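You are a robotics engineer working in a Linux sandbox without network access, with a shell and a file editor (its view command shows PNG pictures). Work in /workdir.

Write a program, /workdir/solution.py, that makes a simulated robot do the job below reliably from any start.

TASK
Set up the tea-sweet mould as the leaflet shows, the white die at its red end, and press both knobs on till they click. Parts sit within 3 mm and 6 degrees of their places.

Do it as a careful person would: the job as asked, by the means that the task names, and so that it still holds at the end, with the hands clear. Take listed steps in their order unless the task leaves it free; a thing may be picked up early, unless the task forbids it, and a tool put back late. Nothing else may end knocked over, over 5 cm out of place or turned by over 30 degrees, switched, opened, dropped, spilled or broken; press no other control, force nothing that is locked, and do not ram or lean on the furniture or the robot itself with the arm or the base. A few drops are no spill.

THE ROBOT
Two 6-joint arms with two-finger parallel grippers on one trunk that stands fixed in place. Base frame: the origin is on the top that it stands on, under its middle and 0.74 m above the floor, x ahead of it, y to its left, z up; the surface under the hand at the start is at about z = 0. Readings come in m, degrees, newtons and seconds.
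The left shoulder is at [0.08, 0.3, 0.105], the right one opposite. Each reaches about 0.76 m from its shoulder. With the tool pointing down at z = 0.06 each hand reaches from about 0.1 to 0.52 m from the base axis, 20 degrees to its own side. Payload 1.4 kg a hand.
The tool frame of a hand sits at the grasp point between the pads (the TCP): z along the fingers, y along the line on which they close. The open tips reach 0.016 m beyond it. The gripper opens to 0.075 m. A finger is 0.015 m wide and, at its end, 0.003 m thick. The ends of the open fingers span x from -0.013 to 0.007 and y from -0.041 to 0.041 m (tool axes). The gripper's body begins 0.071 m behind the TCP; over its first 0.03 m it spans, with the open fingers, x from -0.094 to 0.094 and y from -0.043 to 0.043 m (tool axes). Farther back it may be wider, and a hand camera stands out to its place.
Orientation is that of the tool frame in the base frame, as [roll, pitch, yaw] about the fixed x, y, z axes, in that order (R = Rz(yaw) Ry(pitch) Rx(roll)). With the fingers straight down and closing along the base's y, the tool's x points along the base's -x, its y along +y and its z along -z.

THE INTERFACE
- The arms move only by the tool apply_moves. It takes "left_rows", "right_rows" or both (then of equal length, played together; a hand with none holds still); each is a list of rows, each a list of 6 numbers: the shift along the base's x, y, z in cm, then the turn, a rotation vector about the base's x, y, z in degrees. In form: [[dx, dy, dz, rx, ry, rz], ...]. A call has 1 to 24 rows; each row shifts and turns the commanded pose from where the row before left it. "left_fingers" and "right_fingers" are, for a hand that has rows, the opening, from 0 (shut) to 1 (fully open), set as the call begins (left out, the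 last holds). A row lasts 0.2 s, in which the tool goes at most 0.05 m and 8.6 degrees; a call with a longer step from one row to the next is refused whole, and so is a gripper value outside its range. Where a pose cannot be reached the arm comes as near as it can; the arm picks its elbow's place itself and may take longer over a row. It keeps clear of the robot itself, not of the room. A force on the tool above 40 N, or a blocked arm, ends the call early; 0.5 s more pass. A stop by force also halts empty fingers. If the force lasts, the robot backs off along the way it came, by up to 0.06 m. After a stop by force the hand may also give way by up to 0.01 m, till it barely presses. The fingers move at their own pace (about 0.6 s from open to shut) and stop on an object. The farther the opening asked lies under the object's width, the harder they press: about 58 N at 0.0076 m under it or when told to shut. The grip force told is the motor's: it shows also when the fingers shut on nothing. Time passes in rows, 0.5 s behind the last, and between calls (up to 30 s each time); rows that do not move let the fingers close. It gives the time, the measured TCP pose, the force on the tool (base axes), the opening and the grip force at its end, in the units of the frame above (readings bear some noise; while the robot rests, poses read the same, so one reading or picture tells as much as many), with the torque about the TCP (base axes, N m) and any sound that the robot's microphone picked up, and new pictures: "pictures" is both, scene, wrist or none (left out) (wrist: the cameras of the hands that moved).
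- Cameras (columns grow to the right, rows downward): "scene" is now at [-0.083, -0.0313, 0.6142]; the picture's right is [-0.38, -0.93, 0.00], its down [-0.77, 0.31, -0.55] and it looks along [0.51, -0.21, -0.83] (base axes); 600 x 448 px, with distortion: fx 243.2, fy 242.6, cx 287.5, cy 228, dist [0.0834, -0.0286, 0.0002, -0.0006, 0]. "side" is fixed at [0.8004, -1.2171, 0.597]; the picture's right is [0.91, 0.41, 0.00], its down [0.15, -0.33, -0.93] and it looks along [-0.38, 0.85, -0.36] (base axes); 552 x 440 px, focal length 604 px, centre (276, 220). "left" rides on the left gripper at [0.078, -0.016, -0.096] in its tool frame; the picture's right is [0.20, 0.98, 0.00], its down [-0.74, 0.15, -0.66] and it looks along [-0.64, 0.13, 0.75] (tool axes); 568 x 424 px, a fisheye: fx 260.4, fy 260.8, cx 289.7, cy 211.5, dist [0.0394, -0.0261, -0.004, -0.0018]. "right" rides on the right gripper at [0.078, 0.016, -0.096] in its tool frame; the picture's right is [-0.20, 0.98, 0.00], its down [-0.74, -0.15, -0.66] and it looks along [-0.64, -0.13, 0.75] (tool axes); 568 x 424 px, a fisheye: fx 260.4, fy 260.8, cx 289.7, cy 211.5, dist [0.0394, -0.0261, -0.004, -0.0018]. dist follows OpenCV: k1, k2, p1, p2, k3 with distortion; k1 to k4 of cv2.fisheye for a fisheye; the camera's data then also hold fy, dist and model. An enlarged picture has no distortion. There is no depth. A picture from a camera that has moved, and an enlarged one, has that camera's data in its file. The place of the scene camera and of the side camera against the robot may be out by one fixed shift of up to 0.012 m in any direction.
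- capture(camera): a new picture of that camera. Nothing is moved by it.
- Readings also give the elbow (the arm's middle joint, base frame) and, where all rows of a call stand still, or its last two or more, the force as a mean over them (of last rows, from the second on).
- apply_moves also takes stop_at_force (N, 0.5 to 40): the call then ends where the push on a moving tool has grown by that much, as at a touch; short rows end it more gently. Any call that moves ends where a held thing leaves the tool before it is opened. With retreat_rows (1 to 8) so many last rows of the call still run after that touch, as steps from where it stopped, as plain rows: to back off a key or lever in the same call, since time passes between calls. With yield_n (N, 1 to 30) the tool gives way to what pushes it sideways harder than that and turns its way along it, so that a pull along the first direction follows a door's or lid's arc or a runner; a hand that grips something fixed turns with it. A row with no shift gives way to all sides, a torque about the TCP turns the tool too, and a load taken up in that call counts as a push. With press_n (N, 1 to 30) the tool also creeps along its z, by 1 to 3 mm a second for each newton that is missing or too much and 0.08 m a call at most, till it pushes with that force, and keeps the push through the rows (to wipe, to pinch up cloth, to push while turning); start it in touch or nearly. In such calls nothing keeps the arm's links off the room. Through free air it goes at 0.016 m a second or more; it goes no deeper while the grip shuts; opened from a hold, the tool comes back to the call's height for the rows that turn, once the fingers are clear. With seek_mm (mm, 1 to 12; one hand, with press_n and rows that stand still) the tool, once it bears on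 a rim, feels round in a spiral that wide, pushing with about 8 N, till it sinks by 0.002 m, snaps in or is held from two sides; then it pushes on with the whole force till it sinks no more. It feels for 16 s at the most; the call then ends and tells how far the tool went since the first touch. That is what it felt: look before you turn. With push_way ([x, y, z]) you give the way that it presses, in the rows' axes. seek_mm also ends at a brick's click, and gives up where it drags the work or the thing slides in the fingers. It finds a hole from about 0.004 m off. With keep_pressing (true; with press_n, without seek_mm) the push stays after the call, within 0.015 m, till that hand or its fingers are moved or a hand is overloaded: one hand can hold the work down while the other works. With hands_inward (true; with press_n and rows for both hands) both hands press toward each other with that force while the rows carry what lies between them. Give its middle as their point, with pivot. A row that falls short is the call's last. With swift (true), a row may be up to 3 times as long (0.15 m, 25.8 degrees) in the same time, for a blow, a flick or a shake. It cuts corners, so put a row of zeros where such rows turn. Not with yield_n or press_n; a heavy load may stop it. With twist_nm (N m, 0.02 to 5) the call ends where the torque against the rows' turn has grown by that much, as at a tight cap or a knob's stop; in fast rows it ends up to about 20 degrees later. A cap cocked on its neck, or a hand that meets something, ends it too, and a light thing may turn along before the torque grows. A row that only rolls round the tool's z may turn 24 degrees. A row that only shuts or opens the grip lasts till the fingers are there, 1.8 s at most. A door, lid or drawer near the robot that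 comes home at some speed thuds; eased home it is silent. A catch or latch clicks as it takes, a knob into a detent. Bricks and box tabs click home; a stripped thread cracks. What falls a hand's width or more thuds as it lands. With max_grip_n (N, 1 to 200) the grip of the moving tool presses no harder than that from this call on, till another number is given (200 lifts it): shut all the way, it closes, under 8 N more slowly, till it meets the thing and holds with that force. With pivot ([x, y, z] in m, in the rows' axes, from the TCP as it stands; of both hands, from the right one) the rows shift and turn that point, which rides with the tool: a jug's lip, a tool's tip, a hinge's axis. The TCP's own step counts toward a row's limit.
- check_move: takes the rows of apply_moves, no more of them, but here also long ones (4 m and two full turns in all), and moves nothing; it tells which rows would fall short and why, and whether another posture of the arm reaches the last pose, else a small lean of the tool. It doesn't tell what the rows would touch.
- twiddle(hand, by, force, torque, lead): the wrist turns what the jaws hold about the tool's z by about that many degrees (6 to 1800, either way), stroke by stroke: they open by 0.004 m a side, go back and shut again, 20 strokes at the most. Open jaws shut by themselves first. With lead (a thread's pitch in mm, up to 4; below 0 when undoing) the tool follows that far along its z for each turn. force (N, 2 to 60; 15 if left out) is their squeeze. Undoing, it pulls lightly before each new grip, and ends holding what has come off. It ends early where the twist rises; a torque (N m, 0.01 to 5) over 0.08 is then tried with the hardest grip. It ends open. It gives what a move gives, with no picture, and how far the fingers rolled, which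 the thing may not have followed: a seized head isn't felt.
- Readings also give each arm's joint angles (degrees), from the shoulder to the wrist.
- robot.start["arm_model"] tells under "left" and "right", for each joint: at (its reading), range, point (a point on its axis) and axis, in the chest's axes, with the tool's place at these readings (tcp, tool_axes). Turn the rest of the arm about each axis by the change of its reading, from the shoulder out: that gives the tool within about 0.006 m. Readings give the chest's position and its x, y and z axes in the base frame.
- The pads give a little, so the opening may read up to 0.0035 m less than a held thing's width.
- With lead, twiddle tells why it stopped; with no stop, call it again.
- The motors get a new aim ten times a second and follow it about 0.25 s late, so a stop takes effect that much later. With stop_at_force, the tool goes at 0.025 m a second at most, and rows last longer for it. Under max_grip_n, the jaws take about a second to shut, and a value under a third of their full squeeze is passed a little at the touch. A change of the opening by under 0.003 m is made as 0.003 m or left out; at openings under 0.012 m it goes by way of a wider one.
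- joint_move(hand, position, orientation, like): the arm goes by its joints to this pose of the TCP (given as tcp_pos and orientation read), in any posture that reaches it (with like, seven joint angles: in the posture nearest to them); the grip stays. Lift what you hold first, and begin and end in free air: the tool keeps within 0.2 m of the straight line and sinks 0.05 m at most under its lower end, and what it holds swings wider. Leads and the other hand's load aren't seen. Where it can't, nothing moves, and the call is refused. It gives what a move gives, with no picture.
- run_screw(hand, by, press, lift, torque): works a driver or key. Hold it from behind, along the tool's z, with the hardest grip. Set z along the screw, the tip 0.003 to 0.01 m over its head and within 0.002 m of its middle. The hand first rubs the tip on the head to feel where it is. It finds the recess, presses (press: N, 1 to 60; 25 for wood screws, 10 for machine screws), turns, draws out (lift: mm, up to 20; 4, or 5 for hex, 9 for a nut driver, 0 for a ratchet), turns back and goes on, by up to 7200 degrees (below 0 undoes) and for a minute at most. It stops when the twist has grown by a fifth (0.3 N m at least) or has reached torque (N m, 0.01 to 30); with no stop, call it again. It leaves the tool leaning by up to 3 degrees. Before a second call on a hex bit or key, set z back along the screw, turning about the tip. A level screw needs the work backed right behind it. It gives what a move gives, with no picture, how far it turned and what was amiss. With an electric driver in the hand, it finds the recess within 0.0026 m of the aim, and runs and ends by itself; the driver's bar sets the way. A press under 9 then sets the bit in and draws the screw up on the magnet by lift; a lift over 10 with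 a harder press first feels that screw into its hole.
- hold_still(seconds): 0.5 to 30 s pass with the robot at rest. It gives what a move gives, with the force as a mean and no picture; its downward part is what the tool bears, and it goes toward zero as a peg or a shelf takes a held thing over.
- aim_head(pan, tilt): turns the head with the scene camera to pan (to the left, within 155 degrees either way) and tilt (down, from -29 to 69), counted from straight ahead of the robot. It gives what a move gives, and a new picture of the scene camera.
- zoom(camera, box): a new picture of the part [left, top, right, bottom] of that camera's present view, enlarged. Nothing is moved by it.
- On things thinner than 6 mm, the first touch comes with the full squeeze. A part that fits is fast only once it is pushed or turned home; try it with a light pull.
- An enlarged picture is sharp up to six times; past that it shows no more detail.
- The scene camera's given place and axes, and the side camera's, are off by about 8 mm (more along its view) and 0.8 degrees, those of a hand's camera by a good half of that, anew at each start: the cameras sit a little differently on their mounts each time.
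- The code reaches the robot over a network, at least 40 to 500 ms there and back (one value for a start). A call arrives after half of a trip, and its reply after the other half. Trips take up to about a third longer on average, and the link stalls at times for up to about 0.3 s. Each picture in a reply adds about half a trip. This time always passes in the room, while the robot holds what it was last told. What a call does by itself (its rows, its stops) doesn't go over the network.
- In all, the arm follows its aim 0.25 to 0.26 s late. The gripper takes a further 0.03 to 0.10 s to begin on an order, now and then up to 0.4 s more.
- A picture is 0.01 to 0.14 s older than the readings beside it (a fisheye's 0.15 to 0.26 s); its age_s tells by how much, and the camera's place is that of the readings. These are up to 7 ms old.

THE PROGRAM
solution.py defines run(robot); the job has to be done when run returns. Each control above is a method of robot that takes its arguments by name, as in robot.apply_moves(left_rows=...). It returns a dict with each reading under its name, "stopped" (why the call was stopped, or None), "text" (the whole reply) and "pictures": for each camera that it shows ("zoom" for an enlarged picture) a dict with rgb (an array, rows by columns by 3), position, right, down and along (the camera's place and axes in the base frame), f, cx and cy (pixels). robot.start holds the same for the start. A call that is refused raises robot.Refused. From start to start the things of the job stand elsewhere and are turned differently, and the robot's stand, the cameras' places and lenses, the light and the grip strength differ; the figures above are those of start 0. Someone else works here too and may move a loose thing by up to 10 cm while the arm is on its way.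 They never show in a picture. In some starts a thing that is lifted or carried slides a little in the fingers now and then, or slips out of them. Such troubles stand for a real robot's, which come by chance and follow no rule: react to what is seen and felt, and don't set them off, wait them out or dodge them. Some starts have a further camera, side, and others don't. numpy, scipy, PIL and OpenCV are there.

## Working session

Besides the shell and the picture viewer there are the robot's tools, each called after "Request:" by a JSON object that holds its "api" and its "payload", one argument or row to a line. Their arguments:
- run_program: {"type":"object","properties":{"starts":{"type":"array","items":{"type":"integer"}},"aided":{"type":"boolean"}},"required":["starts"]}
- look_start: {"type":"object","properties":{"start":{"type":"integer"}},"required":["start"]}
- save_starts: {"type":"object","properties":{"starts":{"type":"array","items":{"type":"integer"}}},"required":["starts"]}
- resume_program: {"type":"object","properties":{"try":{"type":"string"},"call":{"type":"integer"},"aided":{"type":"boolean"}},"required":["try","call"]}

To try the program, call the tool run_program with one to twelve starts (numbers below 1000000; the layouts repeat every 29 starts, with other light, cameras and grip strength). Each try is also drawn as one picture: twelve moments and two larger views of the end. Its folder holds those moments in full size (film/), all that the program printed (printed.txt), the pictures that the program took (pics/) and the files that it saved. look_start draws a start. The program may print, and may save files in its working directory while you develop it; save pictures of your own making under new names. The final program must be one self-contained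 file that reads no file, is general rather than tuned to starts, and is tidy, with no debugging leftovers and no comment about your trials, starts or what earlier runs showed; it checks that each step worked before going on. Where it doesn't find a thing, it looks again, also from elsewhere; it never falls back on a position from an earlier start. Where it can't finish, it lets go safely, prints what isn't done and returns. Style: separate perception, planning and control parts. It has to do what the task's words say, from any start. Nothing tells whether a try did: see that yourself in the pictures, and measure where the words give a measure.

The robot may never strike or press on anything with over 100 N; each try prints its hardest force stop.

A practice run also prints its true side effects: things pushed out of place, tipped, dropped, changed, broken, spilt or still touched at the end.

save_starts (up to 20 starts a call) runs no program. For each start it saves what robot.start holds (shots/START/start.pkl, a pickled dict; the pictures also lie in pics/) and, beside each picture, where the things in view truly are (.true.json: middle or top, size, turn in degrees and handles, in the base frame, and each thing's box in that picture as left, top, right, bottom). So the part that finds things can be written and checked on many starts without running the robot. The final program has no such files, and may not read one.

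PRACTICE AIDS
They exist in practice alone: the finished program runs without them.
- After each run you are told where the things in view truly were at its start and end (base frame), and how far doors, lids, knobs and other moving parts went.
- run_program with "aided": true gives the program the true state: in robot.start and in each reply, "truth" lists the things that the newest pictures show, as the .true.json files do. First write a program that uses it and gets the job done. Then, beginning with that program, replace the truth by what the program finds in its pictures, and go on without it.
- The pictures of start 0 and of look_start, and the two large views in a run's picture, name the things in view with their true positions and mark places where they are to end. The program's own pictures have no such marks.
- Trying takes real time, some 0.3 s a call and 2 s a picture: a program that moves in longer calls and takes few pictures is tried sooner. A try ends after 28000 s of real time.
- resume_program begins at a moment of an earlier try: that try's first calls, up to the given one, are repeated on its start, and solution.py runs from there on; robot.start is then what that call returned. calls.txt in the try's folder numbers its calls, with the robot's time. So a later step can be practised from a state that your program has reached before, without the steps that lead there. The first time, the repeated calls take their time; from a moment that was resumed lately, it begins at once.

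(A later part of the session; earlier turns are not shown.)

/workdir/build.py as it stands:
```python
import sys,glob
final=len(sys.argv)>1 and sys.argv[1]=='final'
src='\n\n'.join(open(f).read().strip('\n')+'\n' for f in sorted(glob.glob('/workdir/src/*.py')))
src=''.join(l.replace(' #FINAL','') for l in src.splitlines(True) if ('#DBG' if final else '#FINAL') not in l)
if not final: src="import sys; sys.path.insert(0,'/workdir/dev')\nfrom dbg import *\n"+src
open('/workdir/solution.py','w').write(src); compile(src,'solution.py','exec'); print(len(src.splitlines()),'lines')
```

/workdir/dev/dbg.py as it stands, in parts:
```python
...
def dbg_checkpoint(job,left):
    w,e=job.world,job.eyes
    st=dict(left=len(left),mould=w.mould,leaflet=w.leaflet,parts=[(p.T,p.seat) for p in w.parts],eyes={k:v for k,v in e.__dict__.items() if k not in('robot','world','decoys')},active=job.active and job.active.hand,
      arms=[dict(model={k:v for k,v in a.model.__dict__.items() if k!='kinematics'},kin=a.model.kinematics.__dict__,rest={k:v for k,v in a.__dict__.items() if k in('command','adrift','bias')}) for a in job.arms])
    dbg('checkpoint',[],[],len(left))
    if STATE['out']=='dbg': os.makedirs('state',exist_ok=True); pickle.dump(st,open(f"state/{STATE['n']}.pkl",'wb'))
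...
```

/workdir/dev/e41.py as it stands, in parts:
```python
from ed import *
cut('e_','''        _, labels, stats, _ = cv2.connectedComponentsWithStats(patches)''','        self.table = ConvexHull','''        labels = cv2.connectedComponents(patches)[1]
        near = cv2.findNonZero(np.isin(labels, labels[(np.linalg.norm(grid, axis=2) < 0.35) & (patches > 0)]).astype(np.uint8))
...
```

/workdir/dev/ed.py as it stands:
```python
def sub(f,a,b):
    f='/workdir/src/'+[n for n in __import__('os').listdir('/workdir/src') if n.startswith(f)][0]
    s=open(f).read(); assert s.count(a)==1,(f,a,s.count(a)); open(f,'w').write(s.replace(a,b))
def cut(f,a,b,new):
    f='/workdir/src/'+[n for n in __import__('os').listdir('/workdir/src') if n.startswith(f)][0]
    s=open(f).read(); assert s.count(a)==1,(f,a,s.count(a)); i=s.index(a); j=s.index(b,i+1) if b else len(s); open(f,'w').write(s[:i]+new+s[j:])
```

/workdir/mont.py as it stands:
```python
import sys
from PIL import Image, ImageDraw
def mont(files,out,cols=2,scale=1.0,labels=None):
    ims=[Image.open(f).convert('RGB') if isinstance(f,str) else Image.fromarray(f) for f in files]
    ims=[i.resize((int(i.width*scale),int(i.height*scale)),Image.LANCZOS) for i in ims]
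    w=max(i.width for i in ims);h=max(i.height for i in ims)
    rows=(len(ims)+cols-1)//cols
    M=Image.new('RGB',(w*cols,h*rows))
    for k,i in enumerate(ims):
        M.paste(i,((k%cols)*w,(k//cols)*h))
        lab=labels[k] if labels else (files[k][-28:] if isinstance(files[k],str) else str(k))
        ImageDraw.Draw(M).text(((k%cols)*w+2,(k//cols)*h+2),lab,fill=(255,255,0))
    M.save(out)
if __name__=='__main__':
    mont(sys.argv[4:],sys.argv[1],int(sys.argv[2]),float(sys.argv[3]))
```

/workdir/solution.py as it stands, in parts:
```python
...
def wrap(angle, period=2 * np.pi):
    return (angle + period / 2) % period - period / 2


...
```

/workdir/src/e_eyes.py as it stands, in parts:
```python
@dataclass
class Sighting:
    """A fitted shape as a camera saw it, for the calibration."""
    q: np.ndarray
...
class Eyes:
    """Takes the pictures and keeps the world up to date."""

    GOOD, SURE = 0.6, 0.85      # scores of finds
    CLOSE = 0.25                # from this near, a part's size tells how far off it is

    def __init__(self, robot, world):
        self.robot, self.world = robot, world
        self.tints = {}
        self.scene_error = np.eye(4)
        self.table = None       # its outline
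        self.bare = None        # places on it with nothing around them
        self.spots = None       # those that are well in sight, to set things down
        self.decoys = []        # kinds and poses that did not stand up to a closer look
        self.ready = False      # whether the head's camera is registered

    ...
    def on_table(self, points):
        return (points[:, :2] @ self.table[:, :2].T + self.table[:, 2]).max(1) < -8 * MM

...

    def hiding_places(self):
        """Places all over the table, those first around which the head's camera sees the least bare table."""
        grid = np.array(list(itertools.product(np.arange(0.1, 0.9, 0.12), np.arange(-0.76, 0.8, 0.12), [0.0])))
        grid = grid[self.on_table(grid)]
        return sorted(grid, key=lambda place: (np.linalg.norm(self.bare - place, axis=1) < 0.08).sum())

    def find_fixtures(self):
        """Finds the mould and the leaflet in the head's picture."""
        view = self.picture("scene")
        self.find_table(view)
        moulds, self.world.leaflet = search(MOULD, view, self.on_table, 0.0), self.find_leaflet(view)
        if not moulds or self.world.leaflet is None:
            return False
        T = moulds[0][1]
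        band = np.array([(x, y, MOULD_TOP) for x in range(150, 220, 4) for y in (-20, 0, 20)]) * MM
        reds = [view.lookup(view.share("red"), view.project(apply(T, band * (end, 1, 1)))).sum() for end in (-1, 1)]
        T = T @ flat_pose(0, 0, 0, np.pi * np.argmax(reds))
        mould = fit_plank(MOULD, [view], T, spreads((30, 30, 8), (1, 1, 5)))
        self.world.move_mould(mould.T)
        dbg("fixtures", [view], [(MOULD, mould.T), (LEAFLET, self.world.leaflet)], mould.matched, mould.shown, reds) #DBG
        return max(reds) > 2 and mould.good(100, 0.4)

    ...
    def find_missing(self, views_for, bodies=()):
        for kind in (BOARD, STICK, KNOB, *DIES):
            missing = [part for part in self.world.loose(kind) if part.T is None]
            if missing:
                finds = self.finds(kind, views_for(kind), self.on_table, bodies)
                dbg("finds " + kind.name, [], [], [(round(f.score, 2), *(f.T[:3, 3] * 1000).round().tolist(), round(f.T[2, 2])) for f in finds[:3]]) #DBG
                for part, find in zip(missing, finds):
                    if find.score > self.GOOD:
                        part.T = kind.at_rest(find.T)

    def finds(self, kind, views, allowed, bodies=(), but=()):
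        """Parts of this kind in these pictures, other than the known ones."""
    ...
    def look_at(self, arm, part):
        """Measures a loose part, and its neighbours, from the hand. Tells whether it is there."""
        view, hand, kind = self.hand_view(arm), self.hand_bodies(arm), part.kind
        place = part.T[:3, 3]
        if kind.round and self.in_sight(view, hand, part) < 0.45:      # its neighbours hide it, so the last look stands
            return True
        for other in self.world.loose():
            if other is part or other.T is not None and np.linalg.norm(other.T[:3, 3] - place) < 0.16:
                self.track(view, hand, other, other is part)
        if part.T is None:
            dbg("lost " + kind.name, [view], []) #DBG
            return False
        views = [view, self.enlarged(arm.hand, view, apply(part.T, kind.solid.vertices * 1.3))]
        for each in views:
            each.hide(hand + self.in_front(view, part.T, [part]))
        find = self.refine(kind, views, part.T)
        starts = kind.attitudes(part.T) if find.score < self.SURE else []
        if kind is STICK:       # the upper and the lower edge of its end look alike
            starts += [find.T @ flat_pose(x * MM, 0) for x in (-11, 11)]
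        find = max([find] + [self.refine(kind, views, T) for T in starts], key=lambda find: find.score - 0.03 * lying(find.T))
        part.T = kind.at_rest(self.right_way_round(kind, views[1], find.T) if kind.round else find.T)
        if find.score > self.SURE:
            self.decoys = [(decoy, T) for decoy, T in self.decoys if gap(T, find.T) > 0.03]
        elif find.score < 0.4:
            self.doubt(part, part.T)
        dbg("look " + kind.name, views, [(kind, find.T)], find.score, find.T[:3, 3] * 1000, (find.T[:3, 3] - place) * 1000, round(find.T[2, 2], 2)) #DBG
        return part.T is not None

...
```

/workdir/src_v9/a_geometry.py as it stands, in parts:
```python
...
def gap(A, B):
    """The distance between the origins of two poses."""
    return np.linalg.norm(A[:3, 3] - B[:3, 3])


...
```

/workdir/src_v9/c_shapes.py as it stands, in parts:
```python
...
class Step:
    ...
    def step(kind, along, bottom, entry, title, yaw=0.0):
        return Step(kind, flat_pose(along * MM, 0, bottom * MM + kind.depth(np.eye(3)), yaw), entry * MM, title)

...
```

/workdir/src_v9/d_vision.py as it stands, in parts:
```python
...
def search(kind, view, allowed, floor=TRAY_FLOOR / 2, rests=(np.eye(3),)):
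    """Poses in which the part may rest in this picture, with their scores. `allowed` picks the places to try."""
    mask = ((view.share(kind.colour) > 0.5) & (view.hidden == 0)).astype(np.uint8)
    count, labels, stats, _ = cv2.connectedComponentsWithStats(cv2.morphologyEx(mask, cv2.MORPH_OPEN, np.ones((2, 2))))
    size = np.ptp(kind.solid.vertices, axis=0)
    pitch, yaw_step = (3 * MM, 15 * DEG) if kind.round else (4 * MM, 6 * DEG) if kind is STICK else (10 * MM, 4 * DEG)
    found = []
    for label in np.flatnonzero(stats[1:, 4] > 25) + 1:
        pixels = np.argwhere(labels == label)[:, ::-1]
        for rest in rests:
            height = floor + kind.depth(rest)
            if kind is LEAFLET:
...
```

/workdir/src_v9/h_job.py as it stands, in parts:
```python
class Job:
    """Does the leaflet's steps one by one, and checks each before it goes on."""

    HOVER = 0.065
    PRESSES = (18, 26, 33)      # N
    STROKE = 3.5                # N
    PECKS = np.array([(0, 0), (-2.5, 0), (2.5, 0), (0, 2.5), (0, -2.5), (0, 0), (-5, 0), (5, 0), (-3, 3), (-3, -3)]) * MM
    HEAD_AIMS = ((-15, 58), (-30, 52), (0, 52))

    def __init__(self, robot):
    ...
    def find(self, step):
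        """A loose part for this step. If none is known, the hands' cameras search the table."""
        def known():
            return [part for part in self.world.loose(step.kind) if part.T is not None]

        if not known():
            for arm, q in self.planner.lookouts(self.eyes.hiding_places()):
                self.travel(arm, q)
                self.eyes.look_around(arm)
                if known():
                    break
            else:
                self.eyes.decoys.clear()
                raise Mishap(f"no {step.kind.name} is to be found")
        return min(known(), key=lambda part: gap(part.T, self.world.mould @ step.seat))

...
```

View /workdir/runs/035_start1022/film.png

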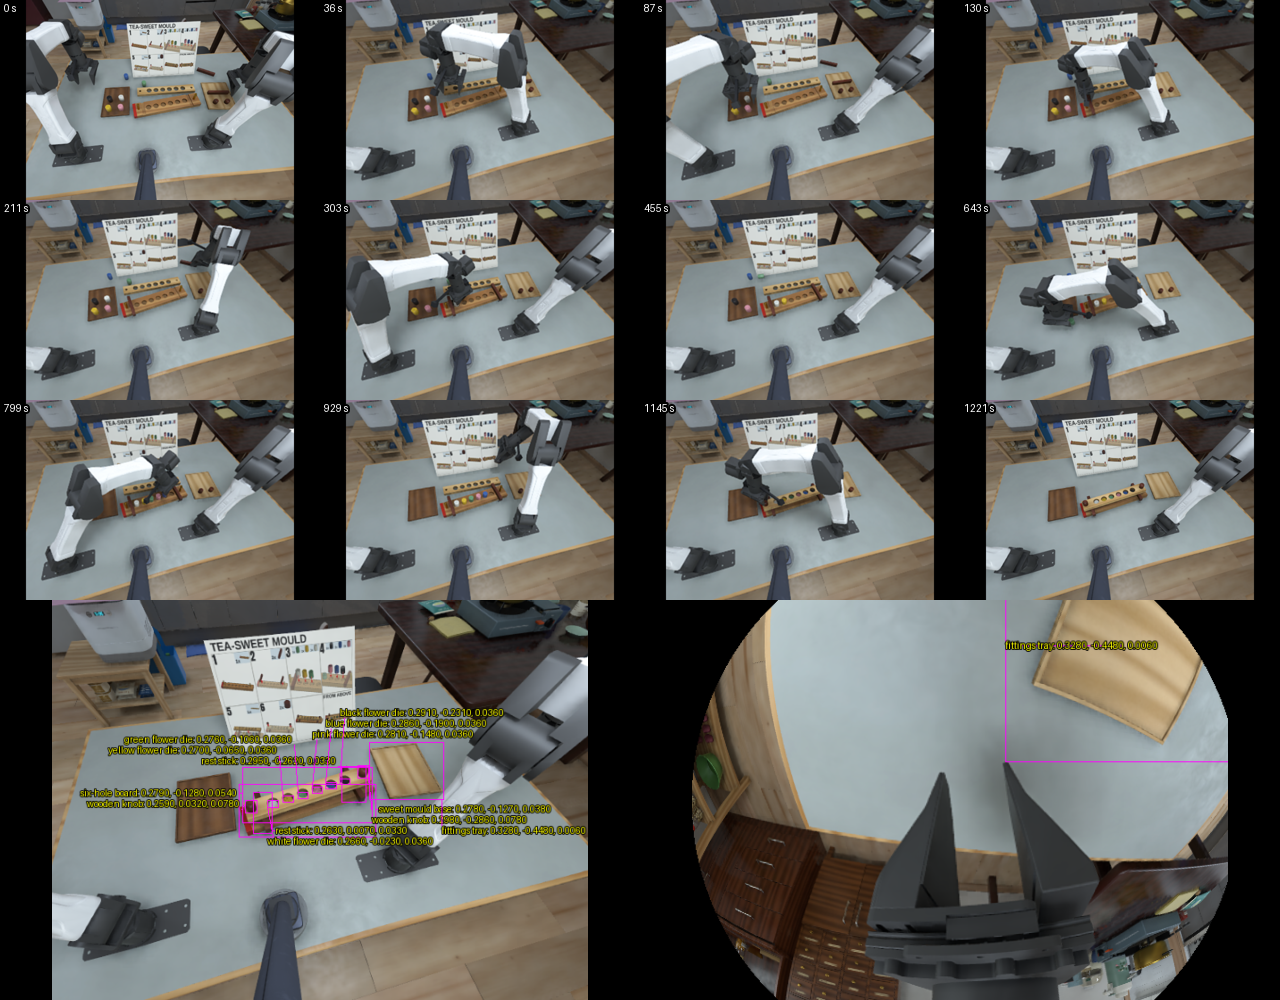

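```bash
cd /workdir; cat > /tmp/e.py <<'E'
from ed import *
cut('e_','    def hiding_places(self):','    def find_fixtures','''    def hiding_places(self, kind):
        """Places to search for a part: where it was glimpsed, and all over the table, the most cluttered first."""
        grid = np.array(list(itertools.product(np.arange(0.1, 0.9, 0.12), np.arange(-0.76, 0.8, 0.12), [0.0])))
        tried = []
        for place in sorted(grid[self.on_table(grid)], key=lambda place: (np.linalg.norm(self.bare - place, axis=1) < 0.08).sum()):
            for T in self.glimpses.pop(kind, ()):
                if all(gap(T, other) > 0.04 for other in tried):
                    tried.append(T)
                    yield T[:3, 3] * (1, 1, 0)
            yield place

''')
sub('e_','''        self.ready = False ''','''        self.glimpses = {}      # for each kind, the poses of its last finds that were too weak to count
        self.ready = False ''')
sub('e_','''                for part, find in zip(missing, finds):
                    if find.score > self.GOOD:
''','''                self.glimpses[kind] = [find.T for find in finds[:len(missing) + 1] if self.WEAK < find.score <= self.GOOD]
                for part, find in zip(missing, finds):
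                    if find.score > self.GOOD:
''')
sub('e_','''    GOOD, SURE = 0.6, 0.85      # scores of finds
    CLOSE = 0.25                # from''','''    WEAK, GOOD, SURE = 0.4, 0.6, 0.85       # scores of finds
    CLOSE = 0.25                            # from''')
sub('e_','elif find.score < 0.4:','elif find.score < self.WEAK:')
sub('h_','self.eyes.hiding_places()','self.eyes.hiding_places(step.kind)')
E
cd dev; PYTHONPATH=. python /tmp/e.py; cd ..; python build.py; cat src/a_geometry.py src/b_kinematics.py; cat dev/st.py; sed -i "s/if k not in('robot','world','decoys')/if k not in('robot','world','decoys','glimpses')/" dev/dbg.py; ls runs/035_start1022/state
```

```text
2381 lines
import itertools
from contextlib import contextmanager
from dataclasses import dataclass, replace
from functools import cache

import cv2
import numpy as np
from scipy.optimize import least_squares
from scipy.spatial import ConvexHull, KDTree

# =====================================================================================================
# Geometry (metres and radians; a pose is a 4 x 4 matrix)
# =====================================================================================================

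MM = 0.001
DEG = np.pi / 180
X, Y, UP = np.eye(3)


def unit(v):
    v = np.asarray(v, float)
    return v / np.maximum(np.linalg.norm(v, axis=-1, keepdims=True), 1e-12)


def rot(vector):
    return cv2.Rodrigues(np.asarray(vector, float))[0]


def rotvec(R):
    return cv2.Rodrigues(np.ascontiguousarray(R[:3, :3]))[0].ravel()


def pose(R=None, p=(0, 0, 0)):
    T = np.eye(4)
    if R is not None:
        T[:3, :3] = R
    T[:3, 3] = p
    return T


def flat_pose(x, y, z=0.0, yaw=0.0):
    return pose(rot(UP * yaw), (x, y, z))


def inv(T):
    return pose(T[:3, :3].T, -T[:3, :3].T @ T[:3, 3])


def apply(T, points):
    return np.asarray(points, float) @ T[:3, :3].T + T[:3, 3]


def twist(xi):
    """The pose for a shift xi[:3] and a rotation vector xi[3:]."""
    return pose(rot(xi[3:]), xi[:3])


def untwist(T):
    return np.r_[T[:3, 3], rotvec(T)]


def shifted(T, shift):
    return pose(T[:3, :3], T[:3, 3] + shift)


def gap(A, B):
    """The distance between the origins of two poses."""
    return np.linalg.norm(A[:3, 3] - B[:3, 3])


def angle_between(A, B):
    return np.linalg.norm(rotvec(inv(A) @ B))


def alike(A, B, distance, angle):
    return gap(A, B) < distance and angle_between(A, B) < angle


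def upright(T):
    return T[2, 2] > 0.5


def lying(T):
    return abs(T[2, 2]) < 0.5


def levelled(T):
    return flat_pose(T[0, 3], T[1, 3], 0, yaw_of(T))


def camera_pose(picture):
    return pose(rot(rotvec(np.array([picture["right"], picture["down"], picture["along"]]).T)), picture["position"])


def yaw_of(T):
    return np.arctan2(T[1, 0], T[0, 0])


def wrap(angle, period=2 * np.pi):
    return (angle + period / 2) % period - period / 2


def from_euler(degrees):
    roll, pitch, yaw = np.radians(degrees)
    return rot(UP * yaw) @ rot(Y * pitch) @ rot(X * roll)


def to_euler(R):
    return np.degrees([np.arctan2(R[2, 1], R[2, 2]), np.arcsin(np.clip(-R[2, 0], -1, 1)), yaw_of(R)])


LEAST_BEND = 16 * DEG       # of the elbow
STEADY_BEND = 34 * DEG      # with a straighter elbow, the hand is not quite where it is read to be


class Kinematics:
    """One arm: a yaw joint, three parallel pitch joints, a sideways wrist joint and a roll joint."""

    JOINTS = [0, 1, 3, 4, 5, 6]

    def __init__(self, model, chest):
        self.at = np.radians(model["at"])[self.JOINTS]
        self.limits = np.radians(model["range"])[self.JOINTS]
        self.points = apply(chest, np.array(model["point"])[self.JOINTS])
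        self.axes = unit(np.array(model["axis"])[self.JOINTS] @ chest[:3, :3].T)
        self.tool = chest @ pose(rot(rotvec(np.array(model["tool_axes"]).T)), model["tcp"])
        self.foot = self.points[0] * (1, 1, 0)
        self.out = unit(np.cross(self.axes[1], UP))
        # The wrist point is where the last two axes cross.
        wrist = self.points[5] + self.axes[5] * ((self.points[4] - self.points[5]) @ self.axes[5])
        self.wrist_in_tool = apply(inv(self.tool), wrist)
        chain = [self._in_plane(p - self.foot, self.out) for p in (*self.points[1:4], wrist)]
        self.shoulder = chain[0]
        self.links = np.diff(chain)
        self.straight = self.at[2] - np.angle(self.links[1] / self.links[0])
        self.limits[2, 0] = self.straight + 12 * DEG

    @staticmethod
    def _in_plane(v, out):
        """A vector of the arm's plane as a complex number whose angle grows with the pitch joints."""
        return complex(v[2], v @ out)

    def forward(self, q):
        T = np.eye(4)
        for axis, point, turn in zip(self.axes, self.points, q - self.at):
            R = rot(axis * turn)
            T = T @ pose(R, point - R @ point)
        return T @ self.tool

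    def inverse(self, T, bend=0.0):
        """The elbow-up joint angles for a tool pose, or for the nearest that leaves the elbow bent by `bend`."""
        wrist = apply(T, self.wrist_in_tool) - self.foot
        out = unit(wrist * (1, 1, 0))
        swing = np.arctan2(np.cross(self.out, out)[2], self.out @ out)
        R = rot(-UP * swing) @ T[:3, :3] @ self.tool[:3, :3].T
        pitch_axis, side_axis, roll_axis = self.axes[3:]
        roll_now = R @ roll_axis
        side = np.arcsin(np.clip(roll_now @ pitch_axis, -1, 1)) - np.arcsin(roll_axis @ pitch_axis)
        side *= np.sign(np.cross(side_axis, roll_axis) @ pitch_axis)
        pitch = np.angle(self._in_plane(roll_now, self.out) / self._in_plane(roll_axis, self.out))
        roll = rotvec(rot(-side_axis * side) @ rot(-pitch_axis * pitch) @ R) @ roll_axis
        span = self._in_plane(wrist, out) - self.links[2] * np.exp(1j * pitch) - self.shoulder
        upper, fore = abs(self.links[:2])
        span *= min(1, abs(upper + fore * np.exp(1j * bend)) / abs(span))
        cosine = (abs(span) ** 2 + upper ** 2 - fore ** 2) / (2 * upper * abs(span))
        elbow = span / abs(span) * upper * np.exp(-1j * np.arccos(np.clip(cosine, -1, 1)))
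        first, second = np.angle(elbow / self.links[0]), np.angle((span - elbow) / self.links[1])
        return wrap(self.at + (swing * self.axes[0][2], first, second - first, pitch - second, side, roll))

    def slack(self, q):
        """How far each joint is from its nearer limit."""
        return np.minimum(q - self.limits[:, 0], self.limits[:, 1] - q)


class ArmModel:
    """Where a hand and its camera truly are for given readings: each joint reads off by a fixed angle
    and droops under the arm's weight, and the arm and its camera sit a little off their given places."""

    def __init__(self, start, hand):
        self.hand = hand
        self.kinematics = Kinematics(start["arm_model"][hand], pose(np.array(start["chest axes"]).T, start["chest position"]))
        self.given_mount = inv(self.read_pose(start)) @ camera_pose(start["pictures"][hand])
        self.offsets = np.zeros(6)
        self.mount_error = np.eye(4)
        self.stand = np.eye(4)

    def read_pose(self, reply):
        return pose(from_euler(reply[self.hand + "_orientation"]), reply[self.hand + "_tcp_pos"])

    @property
    def foot(self):
        return apply(self.stand, self.kinematics.foot) * (1, 1, 0)

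    def errors(self, q):
        upper_arm, hand = np.sin(q[1]), np.sin(q[1:4].sum())
        return self.offsets + np.radians((0, 0.6 * upper_arm + 0.13 * hand, 0.13 * hand, 0.7 * hand, 0.7 * np.cos(q[4]), 0))

    def tool(self, q):
        return self.stand @ self.kinematics.forward(q + self.errors(q))

    def camera(self, q):
        return self.tool(q) @ self.given_mount @ self.mount_error

    def joints(self, T, bend=0.0):
        q = self.kinematics.inverse(inv(self.stand) @ T, bend)
        return q - self.errors(q - self.offsets)

    def nearest_joints(self, T, bend=LEAST_BEND):
        return np.clip(self.joints(T, bend), *(self.kinematics.limits + (DEG, -DEG)).T)

    def bend(self, q):
        return q[2] - self.kinematics.straight
"""job_at(run, n): the Job as it was at the last checkpoint up to call n."""
exec(open('/workdir/dev/env.py').read())
import os
from lay import things
class Fake:
    def __init__(s,st): s.start=st
def job_at(run,n=10**6):
    L=read_log(run); j=Job(Fake(L[0][2])); n=max(k for k in (int(f[:-4]) for f in os.listdir(f'runs/{run}/state')) if k<=n)
    st=pickle.load(open(f'runs/{run}/state/{n}.pkl','rb')); w=j.world; w.mould,w.leaflet=st['mould'],st['leaflet']; j.eyes.__dict__.update(st['eyes'])
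    for p,(T,seat) in zip(w.parts,st['parts']): p.T,p.seat=T,seat
    last=[r for _,_,r in L[:n+1] if 'right_tcp_pos' in r][-1]
    for a,d in zip(j.arms,st['arms']): a.model.__dict__.update(d['model']); a.__dict__.update(d['rest']); a.take(last)
    return j,j.steps[len(j.steps)-st['left']:],L
115.pkl
145.pkl
173.pkl
288.pkl
314.pkl
352.pkl
428.pkl
465.pkl
492.pkl
518.pkl
72.pkl
```

```bash
cd /workdir; echo "035_start1022 173" > dev/resume.txt; echo 6 > dev/stop.txt; python build.py; sed -n 170,176p runs/035_start1022/calls.txt | cut -c1-120
```

```text
2381 lines
170 374.9 s apply_moves
171 378.6 s apply_moves
172 378.8 s capture
173 379.2 s zoom
174 386.1 s apply_moves
175 388.9 s apply_moves
176 394.4 s apply_moves
```

Request:
{"api": "resume_program", "payload": {
  "try": "035_start1022",
  "call": 173,
  "aided": true
}}

```text
start 1022: the program ran to its end; ended at 693 s after 121 calls; force stops 0; side effects: none; picture: runs/036_start1022/film.png
truly, at the start (base frame, m): sweet mould base middle [0.278, -0.127, 0.038], turned -83.0 degrees; rest stick middle [0.526, -0.439, 0.011], turned 146.0 degrees; rest stick middle [0.338, -0.448, 0.018], turned -5.0 degrees; white flower die middle [0.34, 0.128, 0.027], turned -90.0 degrees; yellow flower die middle [0.278, 0.192, 0.027], turned -90.0 degrees; green flower die middle [0.448, -0.007, 0.02], turned -82.0 degrees; pink flower die middle [0.278, 0.128, 0.027], turned -90.0 degrees; blue flower die middle [0.518, 0.106, 0.02], turned -122.0 degrees; black flower die middle [0.34, 0.192, 0.027], turned -90.0 degrees; six-hole board middle [0.39, -0.14, 0.01], turned -90.0 degrees; wooden knob middle [0.276, -0.411, 0.02], turned -95.0 degrees; wooden knob middle [0.271, -0.475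, 0.02], turned -95.0 degrees; fittings tray middle [0.328, -0.448, 0.006], turned -95.0 degrees; die tray middle [0.34, 0.16, 0.006], turned -90.0 degrees
truly, at the end (base frame, m): sweet mould base middle [0.278, -0.127, 0.038], turned -83.0 degrees; rest stick middle [0.295, -0.262, 0.033], turned -83.0 degrees; rest stick middle [0.263, 0.007, 0.033], turned 97.0 degrees; white flower die middle [0.266, -0.023, 0.036], turned -113.0 degrees; yellow flower die middle [0.27, -0.065, 0.036], turned -143.0 degrees; green flower die middle [0.276, -0.106, 0.036], turned -92.0 degrees; pink flower die middle [0.278, 0.128, 0.027], turned -90.0 degrees; blue flower die middle [0.518, 0.106, 0.02], turned -122.0 degrees; black flower die middle [0.34, 0.192, 0.027], turned -90.0 degrees; six-hole board middle [0.39, -0.14, 0.01], turned -90.0 degrees; wooden knob middle [0.276, -0.411, 0.02], turned -95.0 degrees; wooden knob middle [0.271, -0.475, 0.02], turned -95.0 degrees; fittings tray middle [0.328, -0.448, 0.006], turned -95.0 degrees
truly, parts that move: brown mailer right front ear turns from 90 (shut) to 0 (open) degrees: -0 at the start, -0 to -0 on the way, -0 at the end; brown mailer front wall turns from 90 (shut) to 0 (open) degrees: 0 at the start, 0 to 0 on the way, 0 at the end
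Trouble: the right arm was stopped: stopped in row 6 (right hand): the held thing left the tool; the commanded pose is now the measured one
TRUTH stick 1.1, stick 1.5, six-hole 121.0, knob 139.4, knob 199.5, white 0.8, yellow 0.6, green 0.6, pink 276.0, blue 376.3, black 426.2
Not done: pink die, blue die, black die, six-hole board, knob at the red end, knob at the plain end
```

```bash
cd /workdir; grep -v "settle\|reply" runs/036_start1022/dbg.txt | cut -c1-170 | head -60; python mont.py v/m.png 1 0.66 $(ls runs/036_start1022/dbg/*around*.jpg | head -1) $(ls runs/036_start1022/dbg/*survey*.jpg | head -1)
```

```text
[173 0s] plan green die: right 1.99 [ 38.73  41.33  67.93  52.53 100.68  34.61] tilt 20.0 0.0 [-3.42  0.   15.58] False None
[180 399s] end green die: 3.18 True 1
[180 399s] look green die: 0.88 [446.49  -7.36  18.89] [1.32 0.29 0.02] 1.0
[180 399s] plan green die: right 1.41 [ 38.66  41.65  67.39  52.74 100.66  34.53] tilt 20.0 0.0 [-3.42  0.   15.58] False None
[185 412s] end green die: 5.48 True 1
[185 412s] look green die: 0.88 [447.34  -8.82  19.11] [ 0.85 -1.46  0.22] 1.0
[188 423s] second descent: 0.0 -0.29
[189 425s] grip: 26.6 52.5 [-0.05  0.32 -0.29]
[190 427s] MISHAP: Mishap('the right arm was stopped: stopped in row 6 (right hand): the held thing left the tool; the commanded pose is now the measured one')
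[195 436s] mould again: 745 813 [-0.57 -1.25  0.12 -0.22  0.03  0.13]
[195 436s] leaflet: [0.85]
[195 436s] mast: 56 60 0.75 [-4.42  1.59  0.14]
[201 436s] finds green die: [(0.71, 492.0, -48.0, 14.0, 0)]
[201 436s] survey:
[201 436s] plan green die: right 2.65 [ 33.17  35.9   82.22  32.54 102.14  22.74] tilt 75.0 -90.0 [-9.66 -2.59  0.  ] 0 [ 0.2  -0.59  0.01]
[206 452s] end green die: None False 0
[206 452s] look green die: 0.92 [496.34 -46.67  14.21] [4.8  0.85 0.25] 0.0
[206 452s] plan green die: right 2.27 [ 32.89  36.83  80.66  33.02 101.83  22.11] tilt 75.0 -90.0 [-9.66 -2.59  0.  ] 0 [ 0.2  -0.59  0.01]
[211 467s] end green die: None True 0
[211 467s] look green die: 0.79 [497.29 -47.6   14.15] [ 0.96 -0.93 -0.06] -0.0
[211 467s] plan green die: right 3.08 [ 32.66  36.8   80.75  32.77 101.41  21.28] tilt -75.0 90.0 [ 9.66 -2.59  0.  ] 0 [ 0.1  -0.58  0.01]
[214 476s] end green die: None True 0
[214 476s] look green die: 0.8 [497.35 -47.1   14.11] [ 0.06  0.5  -0.04] -0.0
[217 488s] second descent: 0.0 -1.99
[218 490s] grip: 38.2 52.4 [ 0.62  0.29 -1.99]
[222 509s] set down: [  95.4  -580.8    17.36] [0.3, 0.3, 5.0]
[225 515s] plan green die: right 0.86 [-65.16  -9.14 141.78  21.95 128.48  52.89] tilt -46.0 0.0 [ 7.19  0.   13.54] 1 [ 0.2  -0.15  0.02]
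[229 524s] end green die: 0.31 False 0
[229 524s] look green die: 0.8 [  94.48 -583.83   14.25] [-0.92 -3.03 -3.12] 0.0
[229 524s] plan green die: right 3.86 [-82.81   4.2  122.25  41.14 100.91  44.84] tilt 75.0 0.0 [-9.66  0.   -2.59] 0 [ 0.32 -0.58  0.01]
[232 530s] end green die: 0.25 False 0
[232 530s] look green die: 0.92 [  94.72 -582.72   14.63] [0.24 1.11 0.39] 0.0
[232 530s] plan green die: right 2.57 [-82.75   3.83 122.58  40.8  100.55  42.83] tilt 75.0 0.0 [-9.66  0.   -2.59] 0 [ 0.32 -0.58  0.01]
[236 538s] end green die: 0.27 False 0
[236 538s] look green die: 0.83 [  94.78 -582.92   14.87] [ 0.05 -0.2   0.24] 0.0
[239 549s] grip: 26.5 53.5 [ 0.46  0.11 -1.69]
[243 567s] set down: [ 320.03 -579.87   14.64] [2.4, -1.6, 2.3]
[246 574s] plan green die: right 2.52 [-33.01  35.15  86.45  70.54 131.87 107.63] tilt -46.0 0.0 [ 7.19  0.   13.54] 1 [ 0.17 -0.52  0.02]
[251 586s] end green die: 2.68 True 0
[251 586s] look green die: 0.86 [ 315.22 -581.31   15.07] [-4.81 -1.43  0.42] -0.0
[251 586s] plan green die: right 1.97 [-33.62  34.78  86.97  70.58 131.83 107.91] tilt -46.0 0.0 [ 7.19  0.   13.54] 1 [ 0.17 -0.52  0.02]
[255 594s] end green die: 2.17 False 0
[255 594s] look green die: 0.83 [ 313.04 -583.68   15.07] [-2.18 -2.37  0.  ] 0.01
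[258 606s] grip: 26.3 52.5 [-0.15  0.79  2.19]
[262 621s] set down: [ 165.03 -524.06   15.83] [0.7, 0.3, 0.2]
[265 628s] plan green die: right 1.4 [-65.67  -1.34 126.66  42.81  91.13   6.51] tilt 10.0 0.0 [-1.74  0.   15.12] False None
[270 637s] end green die: 3.38 True 1
[270 637s] look green die: 0.9 [ 163.5  -527.86   19.19] [-1.53 -3.8   3.36] 1.0
[270 637s] plan green die: right 0.83 [-66.3   -1.01 125.51  43.61  91.03   5.88] tilt 10.0 0.0 [-1.74  0.   15.12] False None
[273 644s] end green die: 2.26 True 1
[273 644s] look green die: 0.91 [ 163.36 -527.89   19.61] [-0.14 -0.03  0.42] 1.0
[276 653s] grip: 26.6 52.6 [ 0.88 -0.85  1.25]
[280 662s] inspect green die: (169, 186) [ 1.1   0.1  -1.98  0.24 -0.3  -0.07] (288, 333) [-2.77 -1.34 -0.07  0.57  0.26  0.23]
[283 668s] inspect green die: (164, 176) [-0.04 -0.03  0.13 -0.03  0.01 -0.02] (241, 287) [-0.03  0.23  0.2   0.01 -0.13 -0.13]
[283 668s] aim: 1.6 [-0.33 -1.63 15.16  0.31  0.12  0.12]
[284 673s] lowered: 2.0 [-0.42 -1.03  1.93 -0.    0.21 -0.13] [-2.0, -1.9, -1.1]
[285 676s] lowered: -3.0 [-0.61 -1.22 -0.23  0.02 -0.18 -0.24] [-1.7, 0.2, 1.9]
[290 683s] check green die: (146, 150) (271, 319) [ 0.1  -0.53  0.42  0.29  0.18 -0.  ] [0.77]
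[290 683s] checkpoint: 6ls: cannot access 'runs/036_start1022/dbg/*around*.jpg': No such file or directory
```

```bash
cd /workdir; rm -f dev/resume.txt; : > dev/stop.txt; cat > /tmp/e.py <<'E'
from ed import *
sub('a_','import itertools\n','''"""Sets up the tea-sweet mould: two rest sticks, six dies from white at the red end, the board, and two knobs.

The sections build on each other:
  geometry, arm model, shapes   poses, where the hands truly are, and the parts as the leaflet shows them
  perception                    finds things by colour, and fits their edges in the head's and the hands' pictures
  planning                      chooses the hand, the grip and the way, and how to right a part that has toppled
  control                       moves the soft arms, does the leaflet's steps, checks each and recovers from mishaps
"""

import itertools
''')
sub('a_','''def wrap(angle, period=2 * np.pi):
    return (angle + period / 2) % period - period / 2''','''def wrap(angle):
    return (angle + np.pi) % (2 * np.pi) - np.pi''')
E
grep -n "wrap(" src/*.py | grep -v dbg_wrap; cd dev; PYTHONPATH=. python /tmp/e.py; cd ..; python build.py final; grep -n "^# ===" -A1 solution.py | grep -v "=====" | grep -v "^--" | grep "#"; python -m pyflakes solution.py; python -m vulture solution.py 2>&1 | head; awk 'length>135' solution.py | wc -l; grep -n -i "dbg\|truth\|trial\|start 0\|run 0" solution.py; head -5 src/b_kinematics.py src/c_shapes.py
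```

```text
src/a_geometry.py:99:def wrap(angle, period=2 * np.pi):
src/b_kinematics.py:58:        return wrap(self.at + (swing * self.axes[0][2], first, second - first, pitch - second, side, roll))
2339 lines
21-# Geometry (metres and radians; a pose is a 4 x 4 matrix)
298-# The parts, as the leaflet shows them, and the hand (sizes in mm)
617-# Perception
1335-# Planning
1772-# Control
python3.13: No module named vulture
2
==> src/b_kinematics.py <==

LEAST_BEND = 16 * DEG       # of the elbow
STEADY_BEND = 34 * DEG      # with a straighter elbow, the hand is not quite where it is read to be



==> src/c_shapes.py <==

class Box:
    def __init__(self, size, centre=(0, 0, 0)):
        self.half, self.centre = np.array(size) * MM / 2, np.array(centre) * MM
        self.vertices = self.centre + self.half * list(itertools.product((-1, 1), repeat=3))
python3.13: No module named pyflakes
```

```bash
cd /workdir; cat > /tmp/unused.py <<'E'
import ast,re,collections
src=open('/workdir/solution.py').read(); t=ast.parse(src)
names=collections.Counter(re.findall(r'[A-Za-z_]\w*',re.sub(r'""".*?"""|#.*?$','',src,flags=re.S|re.M)))
for n in ast.walk(t):
    if isinstance(n,(ast.FunctionDef,ast.ClassDef)) and names[n.name]<2: print('unused def',n.name)
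    if isinstance(n,ast.FunctionDef):
        used={x.id for x in ast.walk(n) if isinstance(x,ast.Name) and isinstance(x.ctx,ast.Load)}
        for a in n.args.args:
            if a.arg not in used and a.arg!='self': print('unused arg',n.name,a.arg)
        for x in ast.walk(n):
            if isinstance(x,ast.Name) and isinstance(x.ctx,ast.Store) and x.id not in used and x.id!='_': print('unused var',n.name,x.id)
    if isinstance(n,(ast.Name,ast.Attribute)) and isinstance(n.ctx,ast.Store):
        k=n.id if isinstance(n,ast.Name) else n.attr
        if names[k]<2: print('once',k)
E
python /tmp/unused.py; python - <<'E'
import re
L=open('/workdir/solution.py').read().splitlines()
print(max(map(len,L)), sum(len(l)>120 for l in L), sum(len(l)>130 for l in L), len(L))
E
```

```text
unused var search count
unused arg edges eye
unused arg edges eye
138 52 9 2339
```

```bash
cd /workdir; cat > /tmp/e.py <<'E'
from ed import *
BAR='# '+'='*101+'\n'
def head(t): return BAR+'# '+t+'\n'+BAR
sub('b_','\nLEAST_BEND = ',head('The arm model')+'\nLEAST_BEND = ')
sub('c_','\nclass Box:',head('Shapes: solids and their edges')+'\nclass Box:')
sub('c_','# The parts, as the leaflet shows them, and the hand (sizes in mm)','# Shapes: the parts, as the leaflet shows them, and the hand (sizes in mm)')
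sub('c_','@dataclass\nclass Step:',head('The steps of the job, and what is known of the table')+'\n@dataclass\nclass Step:')
sub('d_','# Perception\n','# Perception: pictures, colours and edges\n')
sub('d_','count, labels, stats, _ =','_, labels, stats, _ =')
sub('e_','@dataclass\nclass Sighting:',head('Perception: calibrating the arms, and finding and measuring the parts')+'\n@dataclass\nclass Sighting:')
sub('g_','# Control\n','# Control: one arm\n')
sub('h_','class Job:',head('Control: the job')+'\nclass Job:')
E
cd dev; PYTHONPATH=. python /tmp/e.py; cd ..; python build.py final; awk 'length>128 {print FILENAME": "FNR": "$0}' src/*.py | grep -v "#DBG"
```

```text
2359 lines
src/c_shapes.py: 118:         return [place @ turn @ pose(rest) for rest in self.rests for turn in (self.turns[::2] if lying(rest) else self.turns[:1])]
src/c_shapes.py: 226:     POLE = Hull(np.vstack([circle((0, 0, 110), 32, 12)[0], circle((0, 0, 80), 32, 12)[0], circle((-160, 0, 550), 20, 12)[0]]) / MM)
src/d_vision.py: 181:             slopes = np.stack([((view.project(points + step) - pixels) * normals).sum(1) for step in np.eye(3) * 1e-5], 1) / 1e-5
src/e_eyes.py: 101:     fits = [fit_pose(LEAFLET, [view], T, spreads((40, 40, 15), (1, 1, 8)), reaches=(30, 30, 25, 20, 14, 10, 7, 5)) for T in starts]
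src/e_eyes.py: 201:         for place in sorted(grid[self.on_table(grid)], key=lambda place: (np.linalg.norm(self.bare - place, axis=1) < 0.08).sum()):
src/e_eyes.py: 439:         shape = Group([(kind, np.eye(4))], [(other, inv(seat) @ T) for other, T in self.world.assembly().pieces if T is not seat])
src/f_planner.py: 68:     ways = itertools.product((-48, -38, 48), (-30, -15, 0, 15, 30, 38, 44), (-33, -24, -13, 0, 13, 24, 33), (-28, -14, 0, 14, 28))
src/f_planner.py: 206:                  + sum(2 * np.exp(-(angle_between(failed, T) / (20 * DEG)) ** 2) for failed in self.failures if gap(failed, T) < 0.03)
src/f_planner.py: 257:         plans = [replace(pick, cost=pick.cost + self.placing(pick.arm, kind, pick.grip.hold, goal, step.entry)[0]) for pick in picks]
src/f_planner.py: 279:                 found += [T for T in poses if self.clearance(apply(T, kind.skin), obstacles) > (0.015 if kind is BOARD else 0.03)]
src/f_planner.py: 285:         return cheapest(replace(pick, cost=pick.cost + cost + onward(T), spot=T) for cost, T in zip(costs, places) if cost < np.inf)
src/f_planner.py: 290:         taker = min(self.arms, key=lambda arm: min(grip.cost + self.placing(arm, kind, grip.hold, goal, step.entry)[0] for grip in grips))
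src/f_planner.py: 307:             return self.by_way_of(pick, kind, places, lambda T: min(self.placing(arm, kind, following, T)[0] for arm in self.arms))
src/f_planner.py: 325:                         cost = effort + self.best_pose(taker, [T], wide_opening(STICK), None)[0] + 20 * np.exp(-room / (12 * MM))
src/f_planner.py: 352:         return min(places, key=lambda T: self.placing(arm, kind, hold, T, lenient=True)[0] + 3 * gap(T, arm.tool) + 5 * lying(T))
src/f_planner.py: 361:         return max(shifts, key=lambda shift: min(self.clearance(sweep + shift, obstacles), 14 * MM) - 0.1 * np.linalg.norm(shift))
src/f_planner.py: 372:             return [q] + [model.nearest_joints(shifted(T, UP * z), bend) for z in np.linspace(0, lift, max(int(lift / 0.015) + 2, 1))[1:]]
```

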